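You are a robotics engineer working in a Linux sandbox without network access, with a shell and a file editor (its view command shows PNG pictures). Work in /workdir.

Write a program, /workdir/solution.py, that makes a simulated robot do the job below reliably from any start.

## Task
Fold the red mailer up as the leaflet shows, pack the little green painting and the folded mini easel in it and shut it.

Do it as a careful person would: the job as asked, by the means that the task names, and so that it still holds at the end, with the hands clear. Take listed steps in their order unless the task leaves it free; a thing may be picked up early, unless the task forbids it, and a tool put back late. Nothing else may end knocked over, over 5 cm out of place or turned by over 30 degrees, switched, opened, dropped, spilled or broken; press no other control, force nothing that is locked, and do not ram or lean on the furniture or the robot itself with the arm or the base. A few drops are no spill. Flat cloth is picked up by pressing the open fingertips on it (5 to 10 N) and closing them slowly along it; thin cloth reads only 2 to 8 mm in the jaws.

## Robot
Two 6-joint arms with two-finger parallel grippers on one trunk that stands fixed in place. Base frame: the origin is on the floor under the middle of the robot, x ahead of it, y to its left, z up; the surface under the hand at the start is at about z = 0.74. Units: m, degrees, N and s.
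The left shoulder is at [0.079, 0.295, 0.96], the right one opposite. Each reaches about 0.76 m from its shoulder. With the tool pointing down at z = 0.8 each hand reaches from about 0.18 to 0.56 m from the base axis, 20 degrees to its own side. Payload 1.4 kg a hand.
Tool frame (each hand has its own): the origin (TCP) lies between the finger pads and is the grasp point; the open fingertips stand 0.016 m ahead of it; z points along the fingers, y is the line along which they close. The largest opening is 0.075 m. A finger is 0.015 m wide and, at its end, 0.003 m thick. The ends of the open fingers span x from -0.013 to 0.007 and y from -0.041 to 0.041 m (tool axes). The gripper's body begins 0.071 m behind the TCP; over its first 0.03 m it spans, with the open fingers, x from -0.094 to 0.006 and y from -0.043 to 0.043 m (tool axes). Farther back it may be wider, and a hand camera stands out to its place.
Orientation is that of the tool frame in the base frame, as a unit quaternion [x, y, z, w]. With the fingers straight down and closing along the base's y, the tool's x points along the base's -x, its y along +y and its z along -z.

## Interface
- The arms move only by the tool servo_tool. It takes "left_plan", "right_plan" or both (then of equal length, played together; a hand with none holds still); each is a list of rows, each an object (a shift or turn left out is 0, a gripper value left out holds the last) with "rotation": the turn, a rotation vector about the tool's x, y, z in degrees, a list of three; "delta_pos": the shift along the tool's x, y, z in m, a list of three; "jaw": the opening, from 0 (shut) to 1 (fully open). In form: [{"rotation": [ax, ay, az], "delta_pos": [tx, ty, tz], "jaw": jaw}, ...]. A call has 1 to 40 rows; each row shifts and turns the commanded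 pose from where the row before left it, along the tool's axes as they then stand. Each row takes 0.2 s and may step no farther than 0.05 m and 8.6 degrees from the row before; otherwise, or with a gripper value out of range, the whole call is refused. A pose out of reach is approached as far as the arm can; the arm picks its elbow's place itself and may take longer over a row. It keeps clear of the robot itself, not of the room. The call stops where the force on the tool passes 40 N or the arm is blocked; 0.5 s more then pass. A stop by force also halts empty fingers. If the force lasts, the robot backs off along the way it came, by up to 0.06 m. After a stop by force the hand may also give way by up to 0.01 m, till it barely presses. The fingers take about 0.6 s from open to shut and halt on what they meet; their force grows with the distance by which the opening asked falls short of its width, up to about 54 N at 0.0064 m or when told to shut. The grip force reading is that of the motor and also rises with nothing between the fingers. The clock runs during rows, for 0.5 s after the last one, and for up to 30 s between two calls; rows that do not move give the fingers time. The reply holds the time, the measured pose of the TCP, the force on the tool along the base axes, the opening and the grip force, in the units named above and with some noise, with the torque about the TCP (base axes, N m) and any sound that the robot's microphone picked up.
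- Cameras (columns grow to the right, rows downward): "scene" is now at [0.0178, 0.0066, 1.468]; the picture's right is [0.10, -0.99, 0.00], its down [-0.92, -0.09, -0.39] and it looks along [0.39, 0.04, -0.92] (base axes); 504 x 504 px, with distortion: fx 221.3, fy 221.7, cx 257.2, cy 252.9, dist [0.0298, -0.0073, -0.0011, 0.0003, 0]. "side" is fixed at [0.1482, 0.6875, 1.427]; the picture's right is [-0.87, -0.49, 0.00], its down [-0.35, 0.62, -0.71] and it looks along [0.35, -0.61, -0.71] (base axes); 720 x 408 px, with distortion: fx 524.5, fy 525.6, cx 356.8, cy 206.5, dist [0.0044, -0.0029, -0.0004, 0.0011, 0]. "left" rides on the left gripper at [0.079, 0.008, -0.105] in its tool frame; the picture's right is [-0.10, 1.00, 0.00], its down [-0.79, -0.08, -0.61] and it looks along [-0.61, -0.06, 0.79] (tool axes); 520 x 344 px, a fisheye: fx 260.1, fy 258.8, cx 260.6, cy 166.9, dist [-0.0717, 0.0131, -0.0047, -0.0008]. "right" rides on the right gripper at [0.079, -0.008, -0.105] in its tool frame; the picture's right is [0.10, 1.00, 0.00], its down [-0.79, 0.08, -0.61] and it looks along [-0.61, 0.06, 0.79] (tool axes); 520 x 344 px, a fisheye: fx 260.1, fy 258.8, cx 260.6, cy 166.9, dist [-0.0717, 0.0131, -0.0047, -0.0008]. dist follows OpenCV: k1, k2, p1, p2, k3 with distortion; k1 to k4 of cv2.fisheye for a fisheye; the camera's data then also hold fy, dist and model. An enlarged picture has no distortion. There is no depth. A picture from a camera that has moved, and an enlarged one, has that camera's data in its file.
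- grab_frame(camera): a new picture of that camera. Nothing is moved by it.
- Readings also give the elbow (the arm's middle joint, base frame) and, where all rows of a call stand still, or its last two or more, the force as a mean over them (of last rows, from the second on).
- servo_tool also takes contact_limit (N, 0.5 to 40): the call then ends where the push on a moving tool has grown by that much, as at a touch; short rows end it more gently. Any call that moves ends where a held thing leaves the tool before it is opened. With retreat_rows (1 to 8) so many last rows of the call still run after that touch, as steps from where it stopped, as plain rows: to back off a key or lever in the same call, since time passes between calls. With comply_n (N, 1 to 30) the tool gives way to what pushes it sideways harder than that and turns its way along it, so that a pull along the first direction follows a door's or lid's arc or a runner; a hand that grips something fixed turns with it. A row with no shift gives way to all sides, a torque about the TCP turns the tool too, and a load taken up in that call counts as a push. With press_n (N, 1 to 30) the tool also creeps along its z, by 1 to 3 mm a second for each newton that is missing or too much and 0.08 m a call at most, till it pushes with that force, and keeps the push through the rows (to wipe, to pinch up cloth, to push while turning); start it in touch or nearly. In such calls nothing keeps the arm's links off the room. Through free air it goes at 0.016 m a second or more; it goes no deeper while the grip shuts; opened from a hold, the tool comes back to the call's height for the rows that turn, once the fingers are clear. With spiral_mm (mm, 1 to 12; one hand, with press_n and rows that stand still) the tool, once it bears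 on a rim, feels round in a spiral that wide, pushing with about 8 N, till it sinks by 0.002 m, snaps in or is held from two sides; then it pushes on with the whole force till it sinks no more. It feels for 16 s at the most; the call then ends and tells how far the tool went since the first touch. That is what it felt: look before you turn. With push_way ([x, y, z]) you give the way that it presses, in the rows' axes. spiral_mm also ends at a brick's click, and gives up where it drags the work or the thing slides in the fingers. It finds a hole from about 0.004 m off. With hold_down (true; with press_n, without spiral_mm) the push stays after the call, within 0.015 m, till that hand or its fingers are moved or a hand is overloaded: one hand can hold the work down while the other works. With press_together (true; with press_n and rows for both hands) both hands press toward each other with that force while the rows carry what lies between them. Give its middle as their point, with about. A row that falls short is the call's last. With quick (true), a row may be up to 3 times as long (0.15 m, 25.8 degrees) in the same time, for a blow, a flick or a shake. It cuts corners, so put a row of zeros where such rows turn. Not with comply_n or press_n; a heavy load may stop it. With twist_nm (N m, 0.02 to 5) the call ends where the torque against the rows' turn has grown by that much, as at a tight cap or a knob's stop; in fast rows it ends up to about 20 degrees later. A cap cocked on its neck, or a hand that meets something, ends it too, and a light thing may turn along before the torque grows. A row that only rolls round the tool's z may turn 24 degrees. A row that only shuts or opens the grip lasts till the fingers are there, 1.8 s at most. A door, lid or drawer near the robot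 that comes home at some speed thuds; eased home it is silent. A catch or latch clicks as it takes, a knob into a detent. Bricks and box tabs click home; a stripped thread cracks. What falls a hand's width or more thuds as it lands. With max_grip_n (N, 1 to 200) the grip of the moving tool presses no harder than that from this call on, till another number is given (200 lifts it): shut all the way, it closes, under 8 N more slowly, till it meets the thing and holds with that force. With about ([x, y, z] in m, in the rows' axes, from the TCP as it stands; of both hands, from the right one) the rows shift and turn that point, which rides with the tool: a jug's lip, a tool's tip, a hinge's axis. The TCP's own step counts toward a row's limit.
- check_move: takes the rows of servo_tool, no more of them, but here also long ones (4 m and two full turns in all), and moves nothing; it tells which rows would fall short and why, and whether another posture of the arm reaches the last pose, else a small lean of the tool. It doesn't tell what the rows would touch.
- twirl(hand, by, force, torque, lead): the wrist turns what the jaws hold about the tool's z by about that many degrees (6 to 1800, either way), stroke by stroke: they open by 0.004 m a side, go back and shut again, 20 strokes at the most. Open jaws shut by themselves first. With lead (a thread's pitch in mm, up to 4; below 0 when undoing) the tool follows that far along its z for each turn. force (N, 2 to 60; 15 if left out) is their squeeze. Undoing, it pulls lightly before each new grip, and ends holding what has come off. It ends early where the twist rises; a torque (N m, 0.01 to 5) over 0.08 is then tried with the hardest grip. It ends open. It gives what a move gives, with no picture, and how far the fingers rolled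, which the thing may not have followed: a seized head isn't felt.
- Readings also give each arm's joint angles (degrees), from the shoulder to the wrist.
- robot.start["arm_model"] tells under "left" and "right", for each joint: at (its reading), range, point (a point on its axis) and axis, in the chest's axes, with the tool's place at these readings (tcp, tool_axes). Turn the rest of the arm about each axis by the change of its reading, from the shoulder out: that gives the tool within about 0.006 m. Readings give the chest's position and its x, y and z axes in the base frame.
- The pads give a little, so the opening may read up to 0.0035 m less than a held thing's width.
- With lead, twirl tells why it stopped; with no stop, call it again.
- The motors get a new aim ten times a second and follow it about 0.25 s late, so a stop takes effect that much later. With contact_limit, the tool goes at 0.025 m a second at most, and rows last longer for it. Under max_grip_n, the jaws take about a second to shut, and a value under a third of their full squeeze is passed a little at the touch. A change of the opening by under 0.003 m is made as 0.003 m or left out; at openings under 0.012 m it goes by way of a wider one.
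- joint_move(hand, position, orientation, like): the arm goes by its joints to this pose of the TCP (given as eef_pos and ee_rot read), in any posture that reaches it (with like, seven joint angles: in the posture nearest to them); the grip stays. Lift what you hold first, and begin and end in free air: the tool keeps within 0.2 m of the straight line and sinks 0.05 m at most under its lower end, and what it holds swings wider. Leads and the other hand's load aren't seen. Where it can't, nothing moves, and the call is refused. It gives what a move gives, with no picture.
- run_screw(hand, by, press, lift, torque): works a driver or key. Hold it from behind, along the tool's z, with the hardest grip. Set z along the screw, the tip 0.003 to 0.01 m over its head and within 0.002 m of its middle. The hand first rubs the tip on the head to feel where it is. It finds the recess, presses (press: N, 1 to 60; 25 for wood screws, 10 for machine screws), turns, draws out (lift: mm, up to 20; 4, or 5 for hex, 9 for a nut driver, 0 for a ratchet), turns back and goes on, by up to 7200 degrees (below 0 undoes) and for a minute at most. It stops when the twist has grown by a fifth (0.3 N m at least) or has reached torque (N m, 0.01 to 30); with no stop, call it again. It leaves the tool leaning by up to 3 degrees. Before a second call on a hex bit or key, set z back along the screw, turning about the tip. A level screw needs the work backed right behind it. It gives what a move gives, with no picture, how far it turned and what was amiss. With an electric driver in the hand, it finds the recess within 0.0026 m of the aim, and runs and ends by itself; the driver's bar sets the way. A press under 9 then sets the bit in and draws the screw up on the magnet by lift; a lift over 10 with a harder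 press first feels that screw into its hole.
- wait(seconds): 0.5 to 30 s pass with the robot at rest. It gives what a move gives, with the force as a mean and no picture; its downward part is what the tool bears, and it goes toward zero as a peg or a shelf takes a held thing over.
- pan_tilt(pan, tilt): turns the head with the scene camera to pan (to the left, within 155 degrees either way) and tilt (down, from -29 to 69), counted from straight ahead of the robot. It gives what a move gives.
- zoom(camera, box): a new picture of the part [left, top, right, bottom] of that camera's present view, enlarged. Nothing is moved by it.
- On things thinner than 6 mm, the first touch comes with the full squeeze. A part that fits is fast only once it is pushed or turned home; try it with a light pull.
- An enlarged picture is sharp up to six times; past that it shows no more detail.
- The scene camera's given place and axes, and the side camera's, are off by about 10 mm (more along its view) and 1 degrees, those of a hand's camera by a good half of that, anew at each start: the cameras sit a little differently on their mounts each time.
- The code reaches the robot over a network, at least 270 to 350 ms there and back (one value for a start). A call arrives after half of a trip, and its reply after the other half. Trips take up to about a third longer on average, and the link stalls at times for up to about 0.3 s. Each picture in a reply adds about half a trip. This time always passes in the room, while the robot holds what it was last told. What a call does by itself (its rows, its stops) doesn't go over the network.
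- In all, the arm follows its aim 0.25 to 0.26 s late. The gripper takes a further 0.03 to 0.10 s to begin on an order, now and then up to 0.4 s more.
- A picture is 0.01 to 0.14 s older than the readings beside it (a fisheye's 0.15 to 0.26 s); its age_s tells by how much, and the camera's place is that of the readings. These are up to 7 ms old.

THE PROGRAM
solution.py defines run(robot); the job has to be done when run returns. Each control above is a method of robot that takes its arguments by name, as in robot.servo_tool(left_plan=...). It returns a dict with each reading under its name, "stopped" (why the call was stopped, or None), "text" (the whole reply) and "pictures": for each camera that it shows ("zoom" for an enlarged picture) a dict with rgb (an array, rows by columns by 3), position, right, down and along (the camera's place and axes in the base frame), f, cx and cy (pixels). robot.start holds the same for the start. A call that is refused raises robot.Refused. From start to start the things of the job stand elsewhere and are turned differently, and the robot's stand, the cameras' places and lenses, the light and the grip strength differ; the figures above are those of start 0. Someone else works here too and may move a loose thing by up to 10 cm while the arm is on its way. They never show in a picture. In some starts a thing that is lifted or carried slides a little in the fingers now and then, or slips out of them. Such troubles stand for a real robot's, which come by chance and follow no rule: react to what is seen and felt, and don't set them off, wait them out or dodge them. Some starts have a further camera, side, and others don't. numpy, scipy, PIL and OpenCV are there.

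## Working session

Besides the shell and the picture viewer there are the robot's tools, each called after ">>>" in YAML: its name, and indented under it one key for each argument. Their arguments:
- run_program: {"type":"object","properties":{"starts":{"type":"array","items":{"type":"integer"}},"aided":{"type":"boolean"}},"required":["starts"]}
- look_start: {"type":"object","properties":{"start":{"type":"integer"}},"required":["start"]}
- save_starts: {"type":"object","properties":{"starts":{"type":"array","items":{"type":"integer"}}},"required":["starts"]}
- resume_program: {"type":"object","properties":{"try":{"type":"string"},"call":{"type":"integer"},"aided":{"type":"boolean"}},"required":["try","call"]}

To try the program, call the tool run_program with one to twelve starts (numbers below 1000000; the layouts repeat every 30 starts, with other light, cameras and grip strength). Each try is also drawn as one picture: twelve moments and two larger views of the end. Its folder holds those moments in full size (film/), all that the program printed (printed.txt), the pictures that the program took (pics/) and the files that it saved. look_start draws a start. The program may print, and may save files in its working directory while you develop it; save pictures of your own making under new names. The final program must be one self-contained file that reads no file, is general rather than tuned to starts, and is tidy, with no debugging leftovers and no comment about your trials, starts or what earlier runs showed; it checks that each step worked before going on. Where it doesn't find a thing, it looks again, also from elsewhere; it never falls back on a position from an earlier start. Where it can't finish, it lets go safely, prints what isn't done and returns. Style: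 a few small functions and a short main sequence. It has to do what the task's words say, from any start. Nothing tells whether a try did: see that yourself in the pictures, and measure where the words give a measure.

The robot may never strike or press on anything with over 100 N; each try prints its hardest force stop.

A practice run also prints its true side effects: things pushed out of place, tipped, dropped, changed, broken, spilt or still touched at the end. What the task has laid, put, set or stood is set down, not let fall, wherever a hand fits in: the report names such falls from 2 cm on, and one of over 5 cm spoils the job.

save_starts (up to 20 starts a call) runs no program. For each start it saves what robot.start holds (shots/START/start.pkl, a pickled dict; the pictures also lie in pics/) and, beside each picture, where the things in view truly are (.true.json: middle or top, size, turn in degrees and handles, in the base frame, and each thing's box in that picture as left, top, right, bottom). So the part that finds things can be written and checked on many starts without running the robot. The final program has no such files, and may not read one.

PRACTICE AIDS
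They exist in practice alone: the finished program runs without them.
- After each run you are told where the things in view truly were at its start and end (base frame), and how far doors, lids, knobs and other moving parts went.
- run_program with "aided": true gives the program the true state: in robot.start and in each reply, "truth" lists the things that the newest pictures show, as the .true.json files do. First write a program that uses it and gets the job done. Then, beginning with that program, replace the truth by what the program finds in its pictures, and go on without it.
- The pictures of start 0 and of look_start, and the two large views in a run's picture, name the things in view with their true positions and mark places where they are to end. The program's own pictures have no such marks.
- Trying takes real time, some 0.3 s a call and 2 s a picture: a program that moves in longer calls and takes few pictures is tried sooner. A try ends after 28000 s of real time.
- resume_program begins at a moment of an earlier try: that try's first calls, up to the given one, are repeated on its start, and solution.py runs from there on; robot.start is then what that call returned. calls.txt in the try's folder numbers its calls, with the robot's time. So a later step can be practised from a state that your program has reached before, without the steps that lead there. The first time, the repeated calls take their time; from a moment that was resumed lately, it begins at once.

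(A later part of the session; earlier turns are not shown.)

```bash
cd /workdir; ls; wc -l src/*.py dev/*.py; cat mk2 sv last
```

```text
an1.py
an2.py
an3.py
an4.py
an5.py
an6.py
dev
geo.py
last
mk
mk2
mont.py
pics
px
pz
runs
shots
solution.py
src
st
start0
summ.py
sv
tmp
    87 src/a_geo.py
   162 src/b_arm.py
    61 src/c_model.py
   126 src/d_rig.py
    49 src/e_cam.py
   177 src/f_track.py
    58 src/g_items.py
    93 src/h_survey.py
    99 src/i_goods.py
    68 src/j_drag.py
    80 src/k_crease.py
    89 src/l_tray.py
   104 src/m_lid.py
    31 dev/an_probe.py
    34 dev/an_probe2.py
    33 dev/an_probe3.py
    75 dev/base.py
    26 dev/cal0.py
    55 dev/chor0.py
   178 dev/chor_054.py
   175 dev/chor_065.py
   175 dev/chor_066.py
    25 dev/e1.py
    10 dev/e10.py
    13 dev/e11.py
    30 dev/e2.py
    29 dev/e3.py
    29 dev/e4.py
    24 dev/e5.py
    26 dev/e6.py
    33 dev/e7.py
    31 dev/e8.py
    22 dev/e9.py
     5 dev/f1.py
    20 dev/f2.py
    21 dev/g1.py
    76 dev/harness.py
    34 dev/kin.py
     8 dev/log.py
    11 dev/mock.py
    13 dev/mont.py
    34 dev/rig0.py
    81 dev/rig1.py
   145 dev/sim.py
     3 dev/t1.py
    34 dev/v.py
    40 dev/vis0.py
  2832 total
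#!/bin/sh
cd /workdir; cat src/*.py dev/harness.py "$@" > solution.py; python3 -c "exec(open('solution.py').read())"
#!/bin/sh
d=$(ls -d /workdir/runs/${1}* | tail -1); echo $d; cat $d/saved.txt | while read a n t; do echo -n "$n:$(grep " $t s wait" $d/calls.txt | cut -d' ' -f1) "; done; echo
#!/bin/sh
# last N [cols] [width]
d=$(ls -d /workdir/runs/* | tail -1); python3 /workdir/dev/mont.py ${2:-3} ${3:-0} $(ls $d/pics/*.png | tail -$1); grep wait $d/calls.txt | tail -4
```

```bash
cd /workdir; cat src/a_geo.py src/b_arm.py src/c_model.py
```

```text
"""Fold the red mailer, pack the painting and the easel in it and shut it.

Lengths are in millimetres and angles in degrees. The mailer's own frame has its origin
under the middle of its base: u runs to its right wall, v to its lid and z up. Hand
motions are written for the right hand in that frame and mirrored for the left one.
"""
import re
from dataclasses import dataclass, replace
from functools import partial

import cv2
import numpy as np
from scipy.optimize import least_squares
from scipy.spatial import ConvexHull
from scipy.spatial.transform import Rotation

UP = np.array([0.0, 0.0, 1.0])


class Failed(Exception):
    """A step could not be done."""


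def require(condition, complaint):
    if not condition:
        raise Failed(complaint)


# ---------------------------------------------------------------- geometry

def unit(v):
    v = np.asarray(v, float)
    return v / np.linalg.norm(v, axis=-1, keepdims=True).clip(1e-12)


def cos(a):
    return np.cos(np.radians(a))


def sin(a):
    return np.sin(np.radians(a))


def wrap(a, period=360):
    return (a + period / 2) % period - period / 2


def ramp(x, none, full):
    return np.clip((x - none) / (full - none), 0, 1)


def spin(w):
    """Rotation matrix of a rotation vector in degrees."""
    return cv2.Rodrigues(np.radians(np.asarray(w, float)))[0]


def unspin(R):
    return Rotation.from_matrix(R).as_rotvec(degrees=True)


def pose(R=np.eye(3), p=(0, 0, 0)):
    T = np.eye(4)
    T[:3, :3], T[:3, 3] = R, p
    return T


def planar(x, y, yaw, z=0.0):
    return pose(spin(UP * yaw), (x, y, z))


def inverse(T):
    return pose(T[:3, :3].T, -T[:3, :3].T @ T[:3, 3])


def apply(T, points):
    return np.asarray(points, float) @ T[:3, :3].T + T[:3, 3]


def axes(z, x):
    """Right-handed axes with this z, and x as near to the given one as it can be."""
    z, x = unit(z), np.asarray(x, float)
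    x = unit(x - z * (x @ z))
    return np.stack([x, np.cross(z, x), z], 1)


def yaw_of(T):
    return np.degrees(np.arctan2(T[1, 0], T[0, 0]))
# ---------------------------------------------------------------- arms

JOINTS = [0, 1, 3, 4, 5, 6]
STIFFNESS = np.radians([450e3, 330e3, 330e3, 20e3, 18e3, 10e3])    # N mm per degree
FRICTION_LAG = np.array([0.0, 0.25, 0.25, 0.5, 0.5, 0.8])
TIP = np.array([0.0, 0.0, 16.0])
FULL_GAP = 75.0
STAND_EDGE = np.array([150.0, 790.0])


@dataclass
class Goal:
    """A place for the point between the fingertips, with the force that it is to exert."""
    at: np.ndarray
    R: np.ndarray
    push: np.ndarray
    gap: float

    def moved(self, T):
        return Goal(apply(T, self.at), T[:3, :3] @ self.R, T[:3, :3] @ self.push, self.gap)

    def shifted(self, by):
        return replace(self, at=self.at + by)

    def pushing(self, force):
        return replace(self, push=force)

    def opened(self, gap):
        return replace(self, gap=gap)

    def raised(self, by):
        return self.shifted(by * UP).pushing(np.zeros(3))

    def backed(self, by):
        return self.shifted(-by * self.R[:, 2]).pushing(np.zeros(3))

    def toward(self, other, t):
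        R = self.R @ spin(t * unspin(self.R.T @ other.R))
        return Goal(self.at + t * (other.at - self.at), R, self.push + t * (other.push - self.push),
                    self.gap + t * (other.gap - self.gap))


def goal(at, z=(0, 0, -1), x=(0, -1, 0), push=(0, 0, 0), gap=0.0, point=(0, 0, 0)):
    """Fingers along z, camera toward x, and `point` (tool axes, from the tips) at `at`."""
    R = axes(z, x)
    return Goal(np.asarray(at, float) - R @ np.asarray(point, float), R, np.asarray(push, float), gap)


class Arm:
    """Kinematics of one arm, and what is known of the errors in its readings."""

    def __init__(self, name, start):
        model = start["arm_model"][name]
        chest = pose(np.array(start["chest axes"]).T, np.array(start["chest position"]) * 1000)
        self.name, self.side = name, 1 if name == "right" else -1
        self.zero = np.array(model["at"])[JOINTS]
        self.limits = np.array(model["range"])[JOINTS].T
        self.points = apply(chest, np.array(model["point"])[JOINTS] * 1000)
        self.axes = unit(np.array(model["axis"])[JOINTS]) @ chest[:3, :3].T
        tool = Rotation.from_matrix(np.array(model["tool_axes"]).T).as_matrix()
        self.tool = chest @ pose(tool, np.array(model["tcp"]) * 1000)
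        self.offsets, self.shift, self.lag, self.effort = np.zeros(6), np.zeros(3), np.zeros(6), 1.0
        self.read(start)
        self.anchor()
        self.mount = inverse(self.reading) @ View(start["pictures"][name]).pose

    def bearing(self, point):
        x, y = point[:2] - self.points[0][:2]
        return np.degrees(np.arctan2(y, x))

    def chain(self, q):
        """Tool pose, joint axes and joint points at the joint angles q."""
        R, p, joint_axes, joint_points = np.eye(3), np.zeros(3), [], []
        for axis, point, angle in zip(self.axes, self.points, q - self.zero):
            joint_axes.append(R @ axis)
            joint_points.append(R @ point + p)
            turn = spin(axis * angle)
            p, R = p + R @ (point - turn @ point), R @ turn
        return pose(R, p) @ self.tool, np.array(joint_axes), np.array(joint_points)

    def solve(self, target, q):
        """Joint angles for a tool pose, from the guess q, and whether they reach it."""
        for _ in range(40):
            T, joint_axes, joint_points = self.chain(q)
            miss = np.r_[target[:3, 3] - T[:3, 3], 3 * unspin(target[:3, :3] @ T[:3, :3].T)]
            if np.abs(miss).max() < 0.03:
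                break
            J = np.vstack([np.radians(np.cross(joint_axes, T[:3, 3] - joint_points)).T, 3 * joint_axes.T])
            step = np.linalg.solve(J.T @ J + 0.003 * np.eye(6), J.T @ miss)
            q = np.clip(q + step * min(1, 20 / np.abs(step).max()), *self.limits)
        return q, np.linalg.norm(miss) < 1

    def posture(self, g, guess=(0, 40, 100, 45, 90, 0)):
        """True joint angles that put the fingers at a goal in the base frame."""
        return self.solve(pose(g.R, g.at - g.R @ TIP - self.shift), np.array(guess, float))

    def reaches(self, *goals):
        """Whether the arm gets there with its elbow bent and its camera clear of the robot's stand."""
        for q, reached in map(self.posture, goals):
            clearance = np.linalg.norm(((self.chain(q)[0] @ self.mount)[[0, 2], 3] - STAND_EDGE).clip(0))
            if not reached or np.abs(q - self.limits).min() < 5 or q[2] < 37 or clearance < 65:
                return False
        return True

    def read(self, reply):
        R = Rotation.from_quat(reply[self.name + "_ee_rot"]).as_matrix()
        self.reading = pose(R, np.array(reply[self.name + "_eef_pos"]) * 1000)
        self.q = self.solve(self.reading, np.array(reply[self.name + "_joint angles"])[JOINTS])[0]
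        self.gap = reply[self.name + "_finger_gap"] * 1000
        self.force = np.array(reply[self.name + "_force"])

    def true_pose(self, q=None):
        return pose(p=self.shift) @ self.chain((self.q if q is None else q) + self.offsets)[0]

    def anchor(self, gap=FULL_GAP):
        """Take the measured pose as the commanded one, as the robot does after a stop."""
        T = self.true_pose()
        self.command, self.aimed, self.adrift = self.reading, self.q + self.offsets, True
        self.goal = Goal(apply(T, TIP), T[:3, :3], np.zeros(3), gap)

    def row(self, g):
        """The servo row to a nearby goal, allowing for the joints' give and friction."""
        q, reached = self.posture(g, self.aimed)
        if not reached:
            raise Failed(f"the {self.name} hand cannot reach {g.at.round()}")
        T, joint_axes, joint_points = self.chain(q)
        torque = np.cross(joint_axes, apply(T, TIP) - joint_points) @ g.push * self.effort
        self.lag = np.clip(self.lag + 2 * (q - self.aimed), -FRICTION_LAG, FRICTION_LAG)
        sent = np.clip(q + torque / STIFFNESS + self.lag - self.offsets, self.limits[0] + 0.5, self.limits[1] - 0.5)
        command = self.chain(sent)[0]
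        step = inverse(self.command) @ command
        self.command, self.aimed, self.goal = command, q, g
        return {"delta_pos": (step[:3, 3] / 1000).tolist(), "rotation": unspin(step[:3, :3]).tolist(),
                "jaw": float(np.clip(g.gap / FULL_GAP, 0, 1))}

    def detour(self, first, last):
        """Goals from one to another through free air, with the wrist turning the way that it can."""
        start = self.posture(first, self.aimed)[0]
        end, reached = self.posture(last)
        if not reached:
            raise Failed(f"the {self.name} hand cannot reach {last.at.round()}")
        goals = []
        for t in np.linspace(0, 1, 9)[1:-1]:
            q = start + t * (end - start)
            T = pose(p=self.shift) @ self.chain(q)[0]
            g = replace(first.toward(last, t), R=T[:3, :3])
            T = pose(p=self.shift) @ self.chain(np.clip(self.posture(g, q)[0], *(self.limits + [[2], [-2]])))[0]
            goals.append(replace(g, at=apply(T, TIP), R=T[:3, :3]))
        return goals + [last]

    def path(self, goals, pace):
        """Goals no farther apart than `pace` along straight lines through the given ones."""
        path, last = [], self.goal
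        for g in goals:
            turn = np.linalg.norm(unspin(last.R.T @ g.R))
            length = np.linalg.norm(g.at - last.at) + 1.5 * np.linalg.norm(g.push - last.push)
            n = int(max(length / pace, turn / min(5.5, pace / 2), abs(g.gap - last.gap) / min(20, 2 * pace))) + 1
            path += [last.toward(g, (i + 1) / n) for i in range(n)]
            last = g
        return path


# ---------------------------------------------------------------- the mailer

CARD = 2.8
BLANK_MIDDLE = np.array([0.0, 54.0, 0.0])
GYRATION = 145.0


@dataclass
class Panel:
    """A flat part of the blank: its outline, and the crease that joins it to its parent."""
    parent: str
    pivot: tuple
    outward: tuple
    outline: np.ndarray


def blank_panels():
    def both_halves(half):
        half = np.array(half, float)
        return np.vstack([half, half[::-1] * [-1, 1]])

    ear = np.array([(85, 59.5), (134, 59.5), (137, 63), (137, 98), (112, 112), (85, 113.5)])
    wing = np.array([(77.5, 117), (92, 122), (106, 134), (117, 148), (127, 165), (127, 201), (77.5, 218)])
    flap = [(72.5, 225), (72.5, 256), (70.8, 264.4), (66.1, 271.6), (58.9, 276.3), (50.5, 278)]
    panels = {
        "base": Panel("", (0, 0), (0, 0), both_halves([(88.2, -56.5), (88.2, 56.5)])),
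        "front": Panel("base", (0, -56.5), (0, -1), both_halves([(4, -105.8), (9, -110), (10.5, -115.5), (85, -115.5), (85, -56.5)])),
        "back": Panel("base", (0, 56.5), (0, 1), both_halves([(85, 56.5), (85, 115.7)])),
        "lid": Panel("back", (0, 115.7), (0, 1), both_halves([(77.5, 115.7), (77.5, 225)])),
        "flap": Panel("lid", (0, 225), (0, 1), both_halves(flap)),
    }
    for side, s in (("right", 1), ("left", -1)):
        for name, parent, crease, outline in (
                ("front ear", "front", 85, ear[::-1] * [1, -1]),
                ("back ear", "back", 85, ear),
                ("wing", "lid", 77.5, wing),
                ("outer", "base", 88.2, [(88.2, -57.3), (147.2, -57.3), (147.2, 57.3), (88.2, 57.3)]),
                ("top", side + " outer", 147.2, [(147.2, -53.5), (154, -53.5), (154, 53.5), (147.2, 53.5)]),
                ("inner", side + " top", 154, [(154, -53.5), (210.5, -50.5), (210.5, 50.5), (154, 53.5)])):
            panels[f"{side} {name}"] = Panel(parent, (s * crease, 0), (s, 0), (np.array(outline) * [s, 1])[::s])
    return panels


PANELS = blank_panels()
CREASES = list(PANELS)[1:]


def hinged(pivot, outward, angle):
    R, pivot = spin(np.array([outward[1], -outward[0], 0]) * angle), np.array([*pivot, CARD / 2])
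    return pose(R, pivot - R @ pivot)


def folded(angles):
    """For each panel, the transform from the flat blank to its place at these crease angles.

    The angle of the base tells how far the whole has rocked over onto its back wall."""
    places = {"base": hinged(PANELS["back"].pivot, (0, -1), angles.get("base", 0))}
    for name in CREASES:
        panel = PANELS[name]
        places[name] = places[panel.parent] @ hinged(panel.pivot, panel.outward, angles[name])
    return places
```

```bash
cd /workdir; cat src/d_rig.py src/e_cam.py
```

```text
# ---------------------------------------------------------------- moving

FORCE_CEILING = 30.0


def mirrored(g, side):
    flip = np.array([side, 1, 1])
    return Goal(g.at * flip, g.R * flip[:, None] * [1, side, 1], g.push * flip, g.gap)


class Rig:
    """The robot, and what is known of the mailer: its frame `box` and its crease angles."""

    def __init__(self, robot):
        self.robot = robot
        self.right, self.left = self.arms = [Arm(name, robot.start) for name in ("right", "left")]
        self.box, self.angles = np.eye(4), dict.fromkeys(CREASES, 0.0)
        self.head, self.correction, self.tints = robot.start["pictures"]["scene"], np.eye(4), {}
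        self.heard = ""

    def other(self, arm):
        return self.left if arm is self.right else self.right

    def take(self, reply):
        for arm in self.arms:
            arm.read(reply)
        self.heard += reply["text"]
        return reply

    def send(self, paths):
        """Play one call's worth of goals, and return why the robot stopped, if it did."""
        before = {arm: vars(arm).copy() for arm in paths}
        try:
            rows = {arm.name + "_plan": [arm.row(g) for g in path] for arm, path in paths.items()}
            reply = self.take(self.robot.servo_tool(**rows))
        except (Failed, self.robot.Refused) as error:
            for arm, state in before.items():
                vars(arm).update(state)
            raise Failed(str(error)) from error
        for arm in paths:
            arm.adrift |= "out of reach" in reply["text"]
        short = max(map(float, re.findall(r"short by (\d+\.\d+) m", reply["text"])), default=0)
        return reply["stopped"] or ("a hand cannot get where it should" if short > 0.012 else None)

    def play(self, plans, pace, rest=0, patience=2):
        """Take the arms through their goals (base frame) together, then stand for `rest` rows."""
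        paths = {arm: arm.path(goals, pace) for arm, goals in plans.items()}
        length = max(map(len, paths.values())) + rest
        paths = {arm: path + path[-1:] * (length - len(path)) for arm, path in paths.items()}
        for first in range(0, length, 40):
            stop = self.send({arm: path[first:first + 40] for arm, path in paths.items()})
            if stop:
                row = min(first + min(map(int, re.findall(r"row (\d+)", stop)), default=1), length) - 1
                self.regain({arm: paths[arm][row] if arm in paths else arm.goal for arm in self.arms}, stop, patience)
                self.play({arm: path[row:] for arm, path in paths.items()}, pace, 0, patience - 1)
                return

    def regain(self, goals, stop, patience):
        """Take up the pushes that a stop has ended, more gently, unless a hand has run into something."""
        for arm, g in goals.items():
            arm.anchor(g.gap)
            arm.effort *= 0.8 if "force" in stop and arm.name in stop else 1
        pressing = any(arm.name in stop and np.linalg.norm(g.push) > 5 for arm, g in goals.items())
        require(patience and (pressing or "held thing" in stop), stop)
        self.play({arm: [g] for arm, g in goals.items()}, 12, patience=0)

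    def grip(self, arm, gap, force=200):
        """Move the jaws alone; they keep to this squeeze till the next such call."""
        self.take(self.robot.servo_tool(**{arm.name + "_plan": [{"jaw": gap / FULL_GAP}]}, max_grip_n=force))
        arm.goal = arm.goal.opened(gap)

    def placed(self, arm, goals):
        return [mirrored(g, arm.side).moved(self.box) for g in goals]

    def go(self, arm, *goals, pace=10, rest=0):
        self.play({arm: self.placed(arm, goals)}, pace, rest)

    def both(self, plans, pace=10, rest=0):
        self.play({arm: self.placed(arm, goals) for arm, goals in plans.items()}, pace, rest)

    def press(self, arm, g, force, pace=8, rest=0):
        """Bear down at a goal with this force, or with less where the robot's limit is near."""
        self.go(arm, g.pushing(g.push - force / 2 * UP), pace=pace)
        spare = (FORCE_CEILING - np.linalg.norm(arm.force)) / 1.2
        self.go(arm, g.pushing(g.push - min(force, force / 2 + spare) * UP), pace=pace, rest=rest)

    def travel(self, ends):
        self.fly({arm: self.placed(arm, [g])[0] for arm, g in ends.items()})

    def fly(self, ends, rest=0):
        """Take the arms through free air to these goals (base frame)."""
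        self.play({arm: arm.detour(arm.goal, g) for arm, g in ends.items()}, 40, rest)
        for arm in ends:
            if arm.adrift or np.linalg.norm(apply(arm.true_pose(), TIP) - arm.goal.at) > 6:
                self.reset(arm)

    def reset(self, arm):
        """Send the commanded pose outright, since rows only say how it changes."""
        self.take(self.robot.joint_move(
            hand=arm.name, position=(arm.command[:3, 3] / 1000).tolist(), like=np.insert(arm.q, 2, 0).tolist(),
            orientation=Rotation.from_matrix(arm.command[:3, :3]).as_quat().tolist()))
        arm.adrift, arm.effort = False, 1.0

    def aim(self, arm):
        """The arm's present goal, in the terms that `go` takes."""
        return mirrored(arm.goal.moved(inverse(self.box)), arm.side)

    def tip(self, arm, point=(0, 0, 0)):
        """Where the fingertips are measured to be, in the terms that `go` takes."""
        point = TIP + np.multiply(point, [1, arm.side, 1])
        return apply(inverse(self.box) @ arm.true_pose(), point) * [arm.side, 1, 1]

    def picture(self, camera):
        return self.robot.grab_frame(camera=camera)["pictures"][camera]

    def overhead(self, centre, half):
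        """An enlarged view from the head of a square of the table."""
        corners = View(self.head, self.correction).pixels(level_grid(centre, half, half)).reshape(-1, 2)
        corners = corners.clip(0, self.head["rgb"].shape[1::-1])
        reply = self.robot.zoom(camera="scene", box=[*corners.min(0).tolist(), *corners.max(0).tolist()])
        return View(reply["pictures"]["zoom"], self.correction)

    def hand_view(self, arm):
        view = View(self.picture(arm.name))
        view.pose = arm.true_pose() @ arm.mount
        return view


# ---------------------------------------------------------------- pictures

TABLE = 740.0


class View:
    """A picture, with the lens and the pose of the camera that took it."""

    def __init__(self, picture, correction=np.eye(4)):
        self.lens, self.rgb = picture, picture["rgb"].astype(np.float32)
        R = Rotation.from_matrix(np.array([picture[k] for k in ("right", "down", "along")]).T).as_matrix()
        self.pose = correction @ pose(R, np.array(picture["position"]) * 1000)

    def pixels(self, points, camera=None):
        local = apply(inverse(self.pose if camera is None else camera), points)
        x, y = np.moveaxis(local[..., :2] / local[..., 2:].clip(1), -1, 0)
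        r2, k = x * x + y * y + 1e-12, self.lens.get("dist", [0] * 5)
        if self.lens.get("model") == "fisheye":
            angle = np.arctan(np.sqrt(r2))
            gain = angle * np.polyval([*k[::-1], 1], angle ** 2) / np.sqrt(r2)
        else:
            gain = np.polyval([k[1], k[0], 1], r2.clip(0, 3))
        f = self.lens["f"]
        return np.stack([x * gain * f + self.lens["cx"], y * gain * self.lens.get("fy", f) + self.lens["cy"]], -1)

    def colours(self, pixels):
        """The colours at an array of pixels; black outside the picture."""
        return cv2.remap(self.rgb, pixels.astype(np.float32), None, cv2.INTER_LINEAR)

    def plan(self, grid):
        return self.colours(self.pixels(grid))

    def shadow(self, points):
        """The outline of the part of the table that a convex body hides from the camera."""
        eye = self.pose[:3, 3]
        rays = points - eye
        return cv2.convexHull(np.float32(eye + rays * (TABLE - eye[2]) / rays[:, 2:])[:, :2].copy())[:, 0]


def level_grid(centre, half, step, height=0.0):
    """Points of a level square: rows along the base's x, columns along its y."""
    x, y = np.mgrid[-half:half + step:step, -half:half + step:step]
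    return np.stack([x + centre[0], y + centre[1], 0 * x + TABLE + height], -1)


def redness(rgb):
    return (rgb[..., 0] - rgb[..., 1]) / (rgb[..., 0] + rgb[..., 1] + 10)
```

```bash
cd /workdir; cat src/f_track.py src/g_items.py src/h_survey.py
```

```text
# ---------------------------------------------------------------- seeing the mailer

def panel_sides(panel):
    return zip(panel.outline, np.roll(panel.outline, -1, 0))


def rim_samples():
    """Points along all panels' outlines: panel number, place, outward normal, whether cut."""
    rows = []
    for number, (name, panel) in enumerate(PANELS.items()):
        creases = [PANELS[n] for n in CREASES if name in (n, PANELS[n].parent)]
        for a, b in panel_sides(panel):
            along = unit(b - a)
            outward = np.array([along[1], -along[0]])
            cut = all(np.abs((np.array([a, b]) - c.pivot) @ c.outward).max() > 0.1 for c in creases)
            rows += [(number, (*(a + s * along + outward * (not cut)), CARD / 2), (*outward, 0), cut)
                     for s in np.arange(3, np.linalg.norm(b - a) - 2.5, 4)]
    return [np.array(column) for column in zip(*rows)]


def panel_fences():
    """Half-planes that bound each panel, padded to one length."""
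    fences = np.tile([0.0, 0.0, -1.0], (len(PANELS), 12, 1))
    for fence, panel in zip(fences, PANELS.values()):
        sides = ConvexHull(panel.outline).equations
        fence[:len(sides)] = sides
    return fences


RIM_PANEL, RIM_AT, RIM_OUTWARD, RIM_CUT = rim_samples()
FENCES = panel_fences()


def panel_poses(box, angles):
    return box @ np.array(list(folded(angles).values()))


def carried(poses, points):
    return np.einsum("nij,nj->ni", poses[:, :3, :3], points) + poses[:, :3, 3]


def first_hit(poses, eye, points, skip):
    """How far short of each point the ray from the eye first meets a panel; -inf for none."""
    rays, lengths = unit(points - eye), np.linalg.norm(points - eye, axis=1)
    short = np.full(len(points), -np.inf)
    for number, (T, fence) in enumerate(zip(poses, FENCES)):
        origin, heading = apply(inverse(T), eye), rays @ T[:3, :3]
        distance = -origin[2] / (heading[:, 2] + 1e-9)
        crossing = origin[:2] + distance[:, None] * heading[:, :2]
        hit = (crossing @ fence[:, :2].T + fence[:, 2] < 0).all(1) & (skip != number) & (distance > 0)
        short[hit] = np.maximum(short, lengths - distance)[hit]
    return short


def find_edges(view, poses, reach):
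    """Match the rim points at which red should end with such edges, `reach` pixels around.

    Gives a function from panel poses and camera pose to the misses, and the number sought."""
    eye, T = view.pose[:3, 3], poses[RIM_PANEL]
    sight, outward = unit(eye - carried(T, RIM_AT)), carried(T, RIM_OUTWARD) - T[:, :3, 3]
    facing = np.sum(sight * T[:, :3, 2], 1)
    local = RIM_AT + np.sign(facing)[:, None] * UP * CARD / 2
    points = carried(T, local)
    beyond = points + 4 * unit(np.cross(sight, np.cross(outward, T[:, :3, 2]))) * np.sign(facing)[:, None]
    shows = np.isinf(first_hit(poses, eye, beyond, RIM_PANEL)) | RIM_CUT & (np.sum(sight * outward, 1) > 0.45)
    at = view.pixels(points)
    seen = shows & (first_hit(poses, eye, points, RIM_PANEL) < 1)
    seen &= ((at > 5) & (at < np.array(view.rgb.shape[1::-1]) - 6)).all(1)
    if not seen.any():
        return lambda *_: np.zeros(0), 0
    tangent = unit(view.pixels(points + np.cross(outward, T[:, :3, 2])) - at)
    normal = tangent[:, ::-1] * [1, -1]
    normal *= np.sign(np.sum(normal * (view.pixels(beyond) - at), 1))[:, None]
    offset, found = red_ends(view, at[seen], normal[seen], reach)
    keep = np.flatnonzero(seen)[found]
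    edge = at[keep] + normal[keep] * offset[found, None]

    def misses(poses, camera=None):
        return np.sum((view.pixels(carried(poses[RIM_PANEL[keep]], local[keep]), camera) - edge) * normal[keep], 1)

    return misses, seen.sum()


def red_ends(view, at, normal, reach):
    """How far along each normal red gives way to something lighter, and whether it does."""
    steps = np.arange(-reach - 2.5, reach + 2.6, 0.5)
    rgb = view.colours(at[:, None] + normal[:, None] * steps[:, None])
    red, rows = redness(rgb), np.arange(len(at))[:, None]
    fall = (red[:, 2:-8] - red[:, 8:-2]) * (red[:, :-10] > 0.25) * (rgb[:, 8:-2, 1] > 1.1 * rgb[:, 2:-8, 1])
    best = np.argmax(fall * (1 - 0.4 * np.abs(steps[5:-5]) / reach), 1)[:, None]
    window = best + np.arange(11)
    slope = np.clip(-np.diff((rgb[..., 0] - rgb[..., 1])[rows, window]), 1e-3, None) ** 2
    return np.sum(slope * (steps[window[:, 1:]] - 0.25), 1) / slope.sum(1), fall[rows, best][:, 0] > 0.13


def nudge(x):
    return pose(spin(x[3:6]), x[:3])


def support(view, box, angles, within=1.5):
    """How many rim points are seen where they should be, and how many were sought."""
    poses = panel_poses(box, angles)
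    misses, sought = find_edges(view, poses, within + 1)
    return np.sum(1 / (1 + (misses(poses) / within) ** 4)), sought


def fit_camera(view, box, angles):
    """Correct the pose of the view's camera by a mailer whose place is given."""
    poses = panel_poses(box, angles)
    for reach in (24, 16, 8, 4, 2):
        misses = find_edges(view, poses, reach)[0]
        fit = least_squares(lambda x: np.r_[misses(poses, view.pose @ nudge(x)), x[:3] / 30, x[3:] / 5],
                            np.zeros(6), loss="cauchy", f_scale=reach / 4)
        view.pose = view.pose @ nudge(fit.x)


def fit_mailer(view, box, angles, reaches, slack):
    """Refine the box's pose, and the angles that have a slack (in degrees)."""
    start = box, dict(angles)

    def state(x):
        turned = {name: start[1][name] + change for name, change in zip(slack, x[3:])}
        return start[0] @ planar(*x[:3]), {**start[1], **turned}

    x, spread = np.zeros(3 + len(slack)), np.r_[60, 60, 30, list(slack.values())]
    for reach in reaches:
        misses = find_edges(view, panel_poses(*state(x)), reach)[0]

        def residuals(x):
            miss = misses(panel_poses(*state(x)))
            return np.r_[miss / np.hypot(reach / 3, miss), x / spread]

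        x = least_squares(residuals, x, method="lm", ftol=1e-3).x
    return state(x)


def scan_crease(view, box, angles, name, tried):
    """The angle of one crease that the picture bears out best."""
    def merit(angle):
        found, sought = support(view, box, {**angles, name: angle}, 2.5)
        return found - 0.3 * sought

    return max(tried, key=merit)


def best_match(evidence, grid, shape, yaws, rim=0):
    """The score, place and yaw at which polygons, given by shape(yaw), cover the most evidence.

    With a rim (mm), evidence that close around them counts against the place."""
    step, best = grid[1, 0, 0] - grid[0, 0, 0], (-np.inf,)
    for yaw in yaws:
        polygons = [p[:, 1::-1] / step for p in shape(yaw)]
        half = int(max(np.abs(p).max() for p in polygons) + rim / step) + 2
        mask = np.zeros((2 * half + 1,) * 2, np.float32)
        for p in polygons:
            cv2.fillPoly(mask, [np.int32((p + half) * 16)], 1, shift=4)
        around = cv2.dilate(mask, cv2.getStructuringElement(cv2.MORPH_ELLIPSE, (2 * int(rim / step) + 1,) * 2)) - mask
        score = cv2.filter2D(evidence, -1, (mask - around / 2) / mask.sum(), borderType=cv2.BORDER_CONSTANT)
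        if score.max() > best[0]:
            best = score.max(), grid[np.unravel_index(score.argmax(), score.shape)], yaw
    return best


def search_mailer(view, near, angles, yaws):
    """A rough pose for the mailer, from where the picture is red."""
    grid = level_grid(near, 520, 4)
    rgb = view.plan(grid)
    evidence = np.where(redness(rgb) > 0.27, 1, np.where(rgb[..., 1] > 90, -1, -0.2)).astype(np.float32)

    def shadow(yaw):
        for T, panel in zip(panel_poses(planar(*near[:2], yaw, TABLE), angles), PANELS.values()):
            yield view.shadow(apply(T, np.insert(panel.outline, 2, CARD / 2, 1))) - near[:2]

    score, place, yaw = best_match(evidence, grid, shadow, yaws)
    return planar(*place[:2], yaw, TABLE), score


# ---------------------------------------------------------------- seeing the table and the goods

def tint(rgb):
    """Logarithms of red over green and of green over blue: a colour cast only shifts them."""
    return -np.diff(np.log(rgb + 8))


def table_tint(view, box):
    """The tint of the green table around the flat blank."""
    rgb = view.plan(level_grid(apply(box, BLANK_MIDDLE), 230, 4))
    tints = tint(rgb[(redness(rgb) < 0.15) & (rgb[..., 1] > 80)])
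    return np.median(tints[tints @ [1, -1] <= np.percentile(tints @ [1, -1], 60)], 0)


def lime(red, yellow):
    return ramp(yellow, 0.08, 0.35) * ramp(red, 0.36, 0.26)


def wood(red, yellow):
    return ramp(yellow, 0.02, 0.14) * ramp(red, 0.15, 0.3) * ramp(red, 0.85, 0.65) * ramp(yellow - red, 0.35, 0.15)


def bar(a, b, width, bottom, top):
    """The corners of a level bar from a to b."""
    side = unit(np.subtract(b, a))[::-1] * [width / 2, -width / 2]
    return np.array([(*(end + s * side), z) for end in (a, b) for s in (1, -1) for z in (bottom, top)])


@dataclass
class Item:
    """A thing to pack. Its length lies along its own x; it is gripped across, `waist` from its middle."""
    name: str
    colour: callable
    bars: list
    waist: float
    width: float
    berth: float

    def find(self, view, table, centre, half):
        """Its pose on the table within a square, or None."""
        def shadows(yaw):
            return [view.shadow(apply(planar(*centre[:2], yaw, TABLE), b)) - centre[:2] for b in self.bars]

        for half in (half, 110):
            grid = level_grid(centre, half, max(1, half / 150))
            rgb = view.plan(grid)
            evidence = self.colour(*np.moveaxis(tint(rgb) - table, -1, 0)) * ramp(rgb[..., 1], 40, 70)
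            score, centre, yaw = best_match(evidence.astype(np.float32), grid, shadows, range(0, 360, 4), rim=7)
        self.score = score
        return planar(*centre[:2], yaw, TABLE) if score > 0.33 else None


PAINTING = Item("painting", lime, [bar((-37.5, 0), (37.5, 0), 52, 0, 17)], 0, 52, 30)
EASEL = Item("easel", wood, [bar((-45, 17.5), (45, 8), 7, 0, 9), bar((-45, -17.5), (45, -8), 7, 0, 9),
                             bar((-42, 0), (42, 0), 7, 0, 9), bar((-23, -24), (-23, 24), 7, 9, 18),
                             bar((23, -14), (23, 14), 7, 9, 15)], 8, 30, -34)


# ---------------------------------------------------------------- taking stock

FINGER_ENDS = np.array([[5.2, -38.5, 15.5], [5.2, 38.5, 15.5]])
VIEWPOINTS = [goal(at, z, x, gap=FULL_GAP) for at, z, x in (
    ((150, 40, 140), (-1.6, 0, -1), (1, 0, 0)), ((0, -30, 125), (-0.3, 0.3, -1), (1, 0.6, 0)),
    ((20, 0, 125), (0, 0.1, -1), (1, -0.3, 0)), ((40, 70, 120), (0, 0.2, -1), (0.5, -1, 0)),
    ((0, 80, 120), (-0.5, 0.3, -1), (0, -1, 0)), ((20, 0, 120), (0, 0.75, -1), (0, -1, 0)),
    ((70, 0, 125), (0, 0, -1), (0, -1, 0)), ((60, 40, 120), (-0.5, 0, -1), (-1, -1, 0)))]
WORK_PLACE = planar(400, 10, -91, TABLE)


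def park(rig, *arms):
    rig.fly({arm: goal((270, -380 * arm.side, 960), x=(-1, 0, 0), gap=FULL_GAP) for arm in arms})


def find_blank(rig):
    """Find the flat blank, and learn from it how the head's camera is off."""
    park(rig, *rig.arms)
    for pan, tilt in ((-5, 62), (25, 55), (-30, 55)):
        rig.robot.pan_tilt(pan=pan, tilt=tilt)
        rig.head = rig.picture("scene")
        box, score = search_mailer(View(rig.head), WORK_PLACE[:3, 3], rig.angles, range(0, 360, 4))
        if score > 0.5:
            view = rig.overhead(apply(box, BLANK_MIDDLE), 260)
            rig.box, given = fit_mailer(view, box, rig.angles, (16, 8), {})[0], view.pose
            fit_camera(view, rig.box, rig.angles)
            rig.correction, rig.tints["scene"] = view.pose @ inverse(given), table_tint(view, rig.box)
            return
    raise Failed("the mailer is nowhere to be seen")


def find_finger_ends(views, mount):
    """Pixels of the open fingers' ends: the tips of what is dark in all of a hand's views."""
    light = np.median([view.rgb.max(2) for view in views], 0)
    for end in FINGER_ENDS:
        at, behind = views[0].pixels([end, end - (4, 0, 20)], mount)
        grid = np.moveaxis(np.mgrid[-40:40:0.25, -40:40:0.25], 0, -1) + at
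        patch = cv2.remap(light, grid.astype(np.float32), None, cv2.INTER_LINEAR)
        _, labels, stats, _ = cv2.connectedComponentsWithStats(np.uint8(patch < np.percentile(patch, [2, 60]).mean()))
        dark = grid[labels == 1 + stats[1:, cv2.CC_STAT_AREA].argmax()]
        ahead = dark @ unit(at - behind)
        yield dark[ahead > ahead.max() - 1.5].mean(0)


def calibrate(rig, arm):
    """Learn the errors of an arm's readings and of its camera's mount from views of the blank."""
    shoulder, usual, middle = arm.points[0], apply(WORK_PLACE, BLANK_MIDDLE), apply(rig.box, BLANK_MIDDLE)
    frame = pose(p=shoulder) @ planar(0, 0, arm.bearing(middle) - arm.bearing(usual)) @ pose(p=-shoulder) @ WORK_PLACE
    views, shots = [], []
    for g in VIEWPOINTS:
        rig.fly({arm: mirrored(g, arm.side).moved(frame)}, rest=2)
        views.append(rig.hand_view(arm))
        fit_camera(views[-1], rig.box, rig.angles)
        found, sought = support(views[-1], rig.box, rig.angles, 1)

        if found > max(80, 0.45 * sought):
            shots.append((arm.q, views[-1]))
    park(rig, arm)
    if len(shots) < 3:
        raise Failed(f"the {arm.name} hand's camera does not make out the mailer")
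    ends, mount = np.array(list(find_finger_ends(views, arm.mount))), arm.mount

    def residuals(x):
        arm.mount, arm.offsets, arm.shift = mount @ nudge(x[:6]), x[6:12], x[12:]
        misses = [inverse(arm.true_pose(q)) @ view.pose @ inverse(arm.mount) for q, view in shots]
        return np.concatenate([np.r_[apply(miss, TIP) - TIP, 4 * unspin(miss[:3, :3])] for miss in misses] + [
            (views[0].pixels(FINGER_ENDS, arm.mount) - ends).ravel(), x / [7, 7, 12, 1, 1, 1, 1, 1, 1, 3, 3, 3, 15, 15, 4]])

    fit = least_squares(residuals, np.zeros(15))
    residuals(fit.x)
    0 and log('cal', len(shots), fit.x[6:], fit.fun[:-19].std())
    rig.tints[arm.name] = np.median([table_tint(view, rig.box) for _, view in shots], 0)


def calibrate_arms(rig):
    """Calibrate both arms, and put the error that they share down to the head's camera."""
    for arm in rig.arms:
        calibrate(rig, arm)
    back = pose(p=-np.mean([arm.shift for arm in rig.arms], 0) * [1, 1, 0])
    rig.box, rig.correction = back @ rig.box, back @ rig.correction
    for arm in rig.arms:
        arm.shift = apply(back, arm.shift)
        arm.anchor()
        rig.reset(arm)


def look(rig, lost=False):
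    """Find the mailer anew."""
    view = rig.overhead(apply(rig.box, BLANK_MIDDLE), 380)
    box = search_mailer(view, rig.box[:3, 3], rig.angles, yaw_of(rig.box) + np.arange(-72, 73, 4))[0]
    rig.box = fit_mailer(view, box, rig.angles, (12, 6, 3), {})[0]
```

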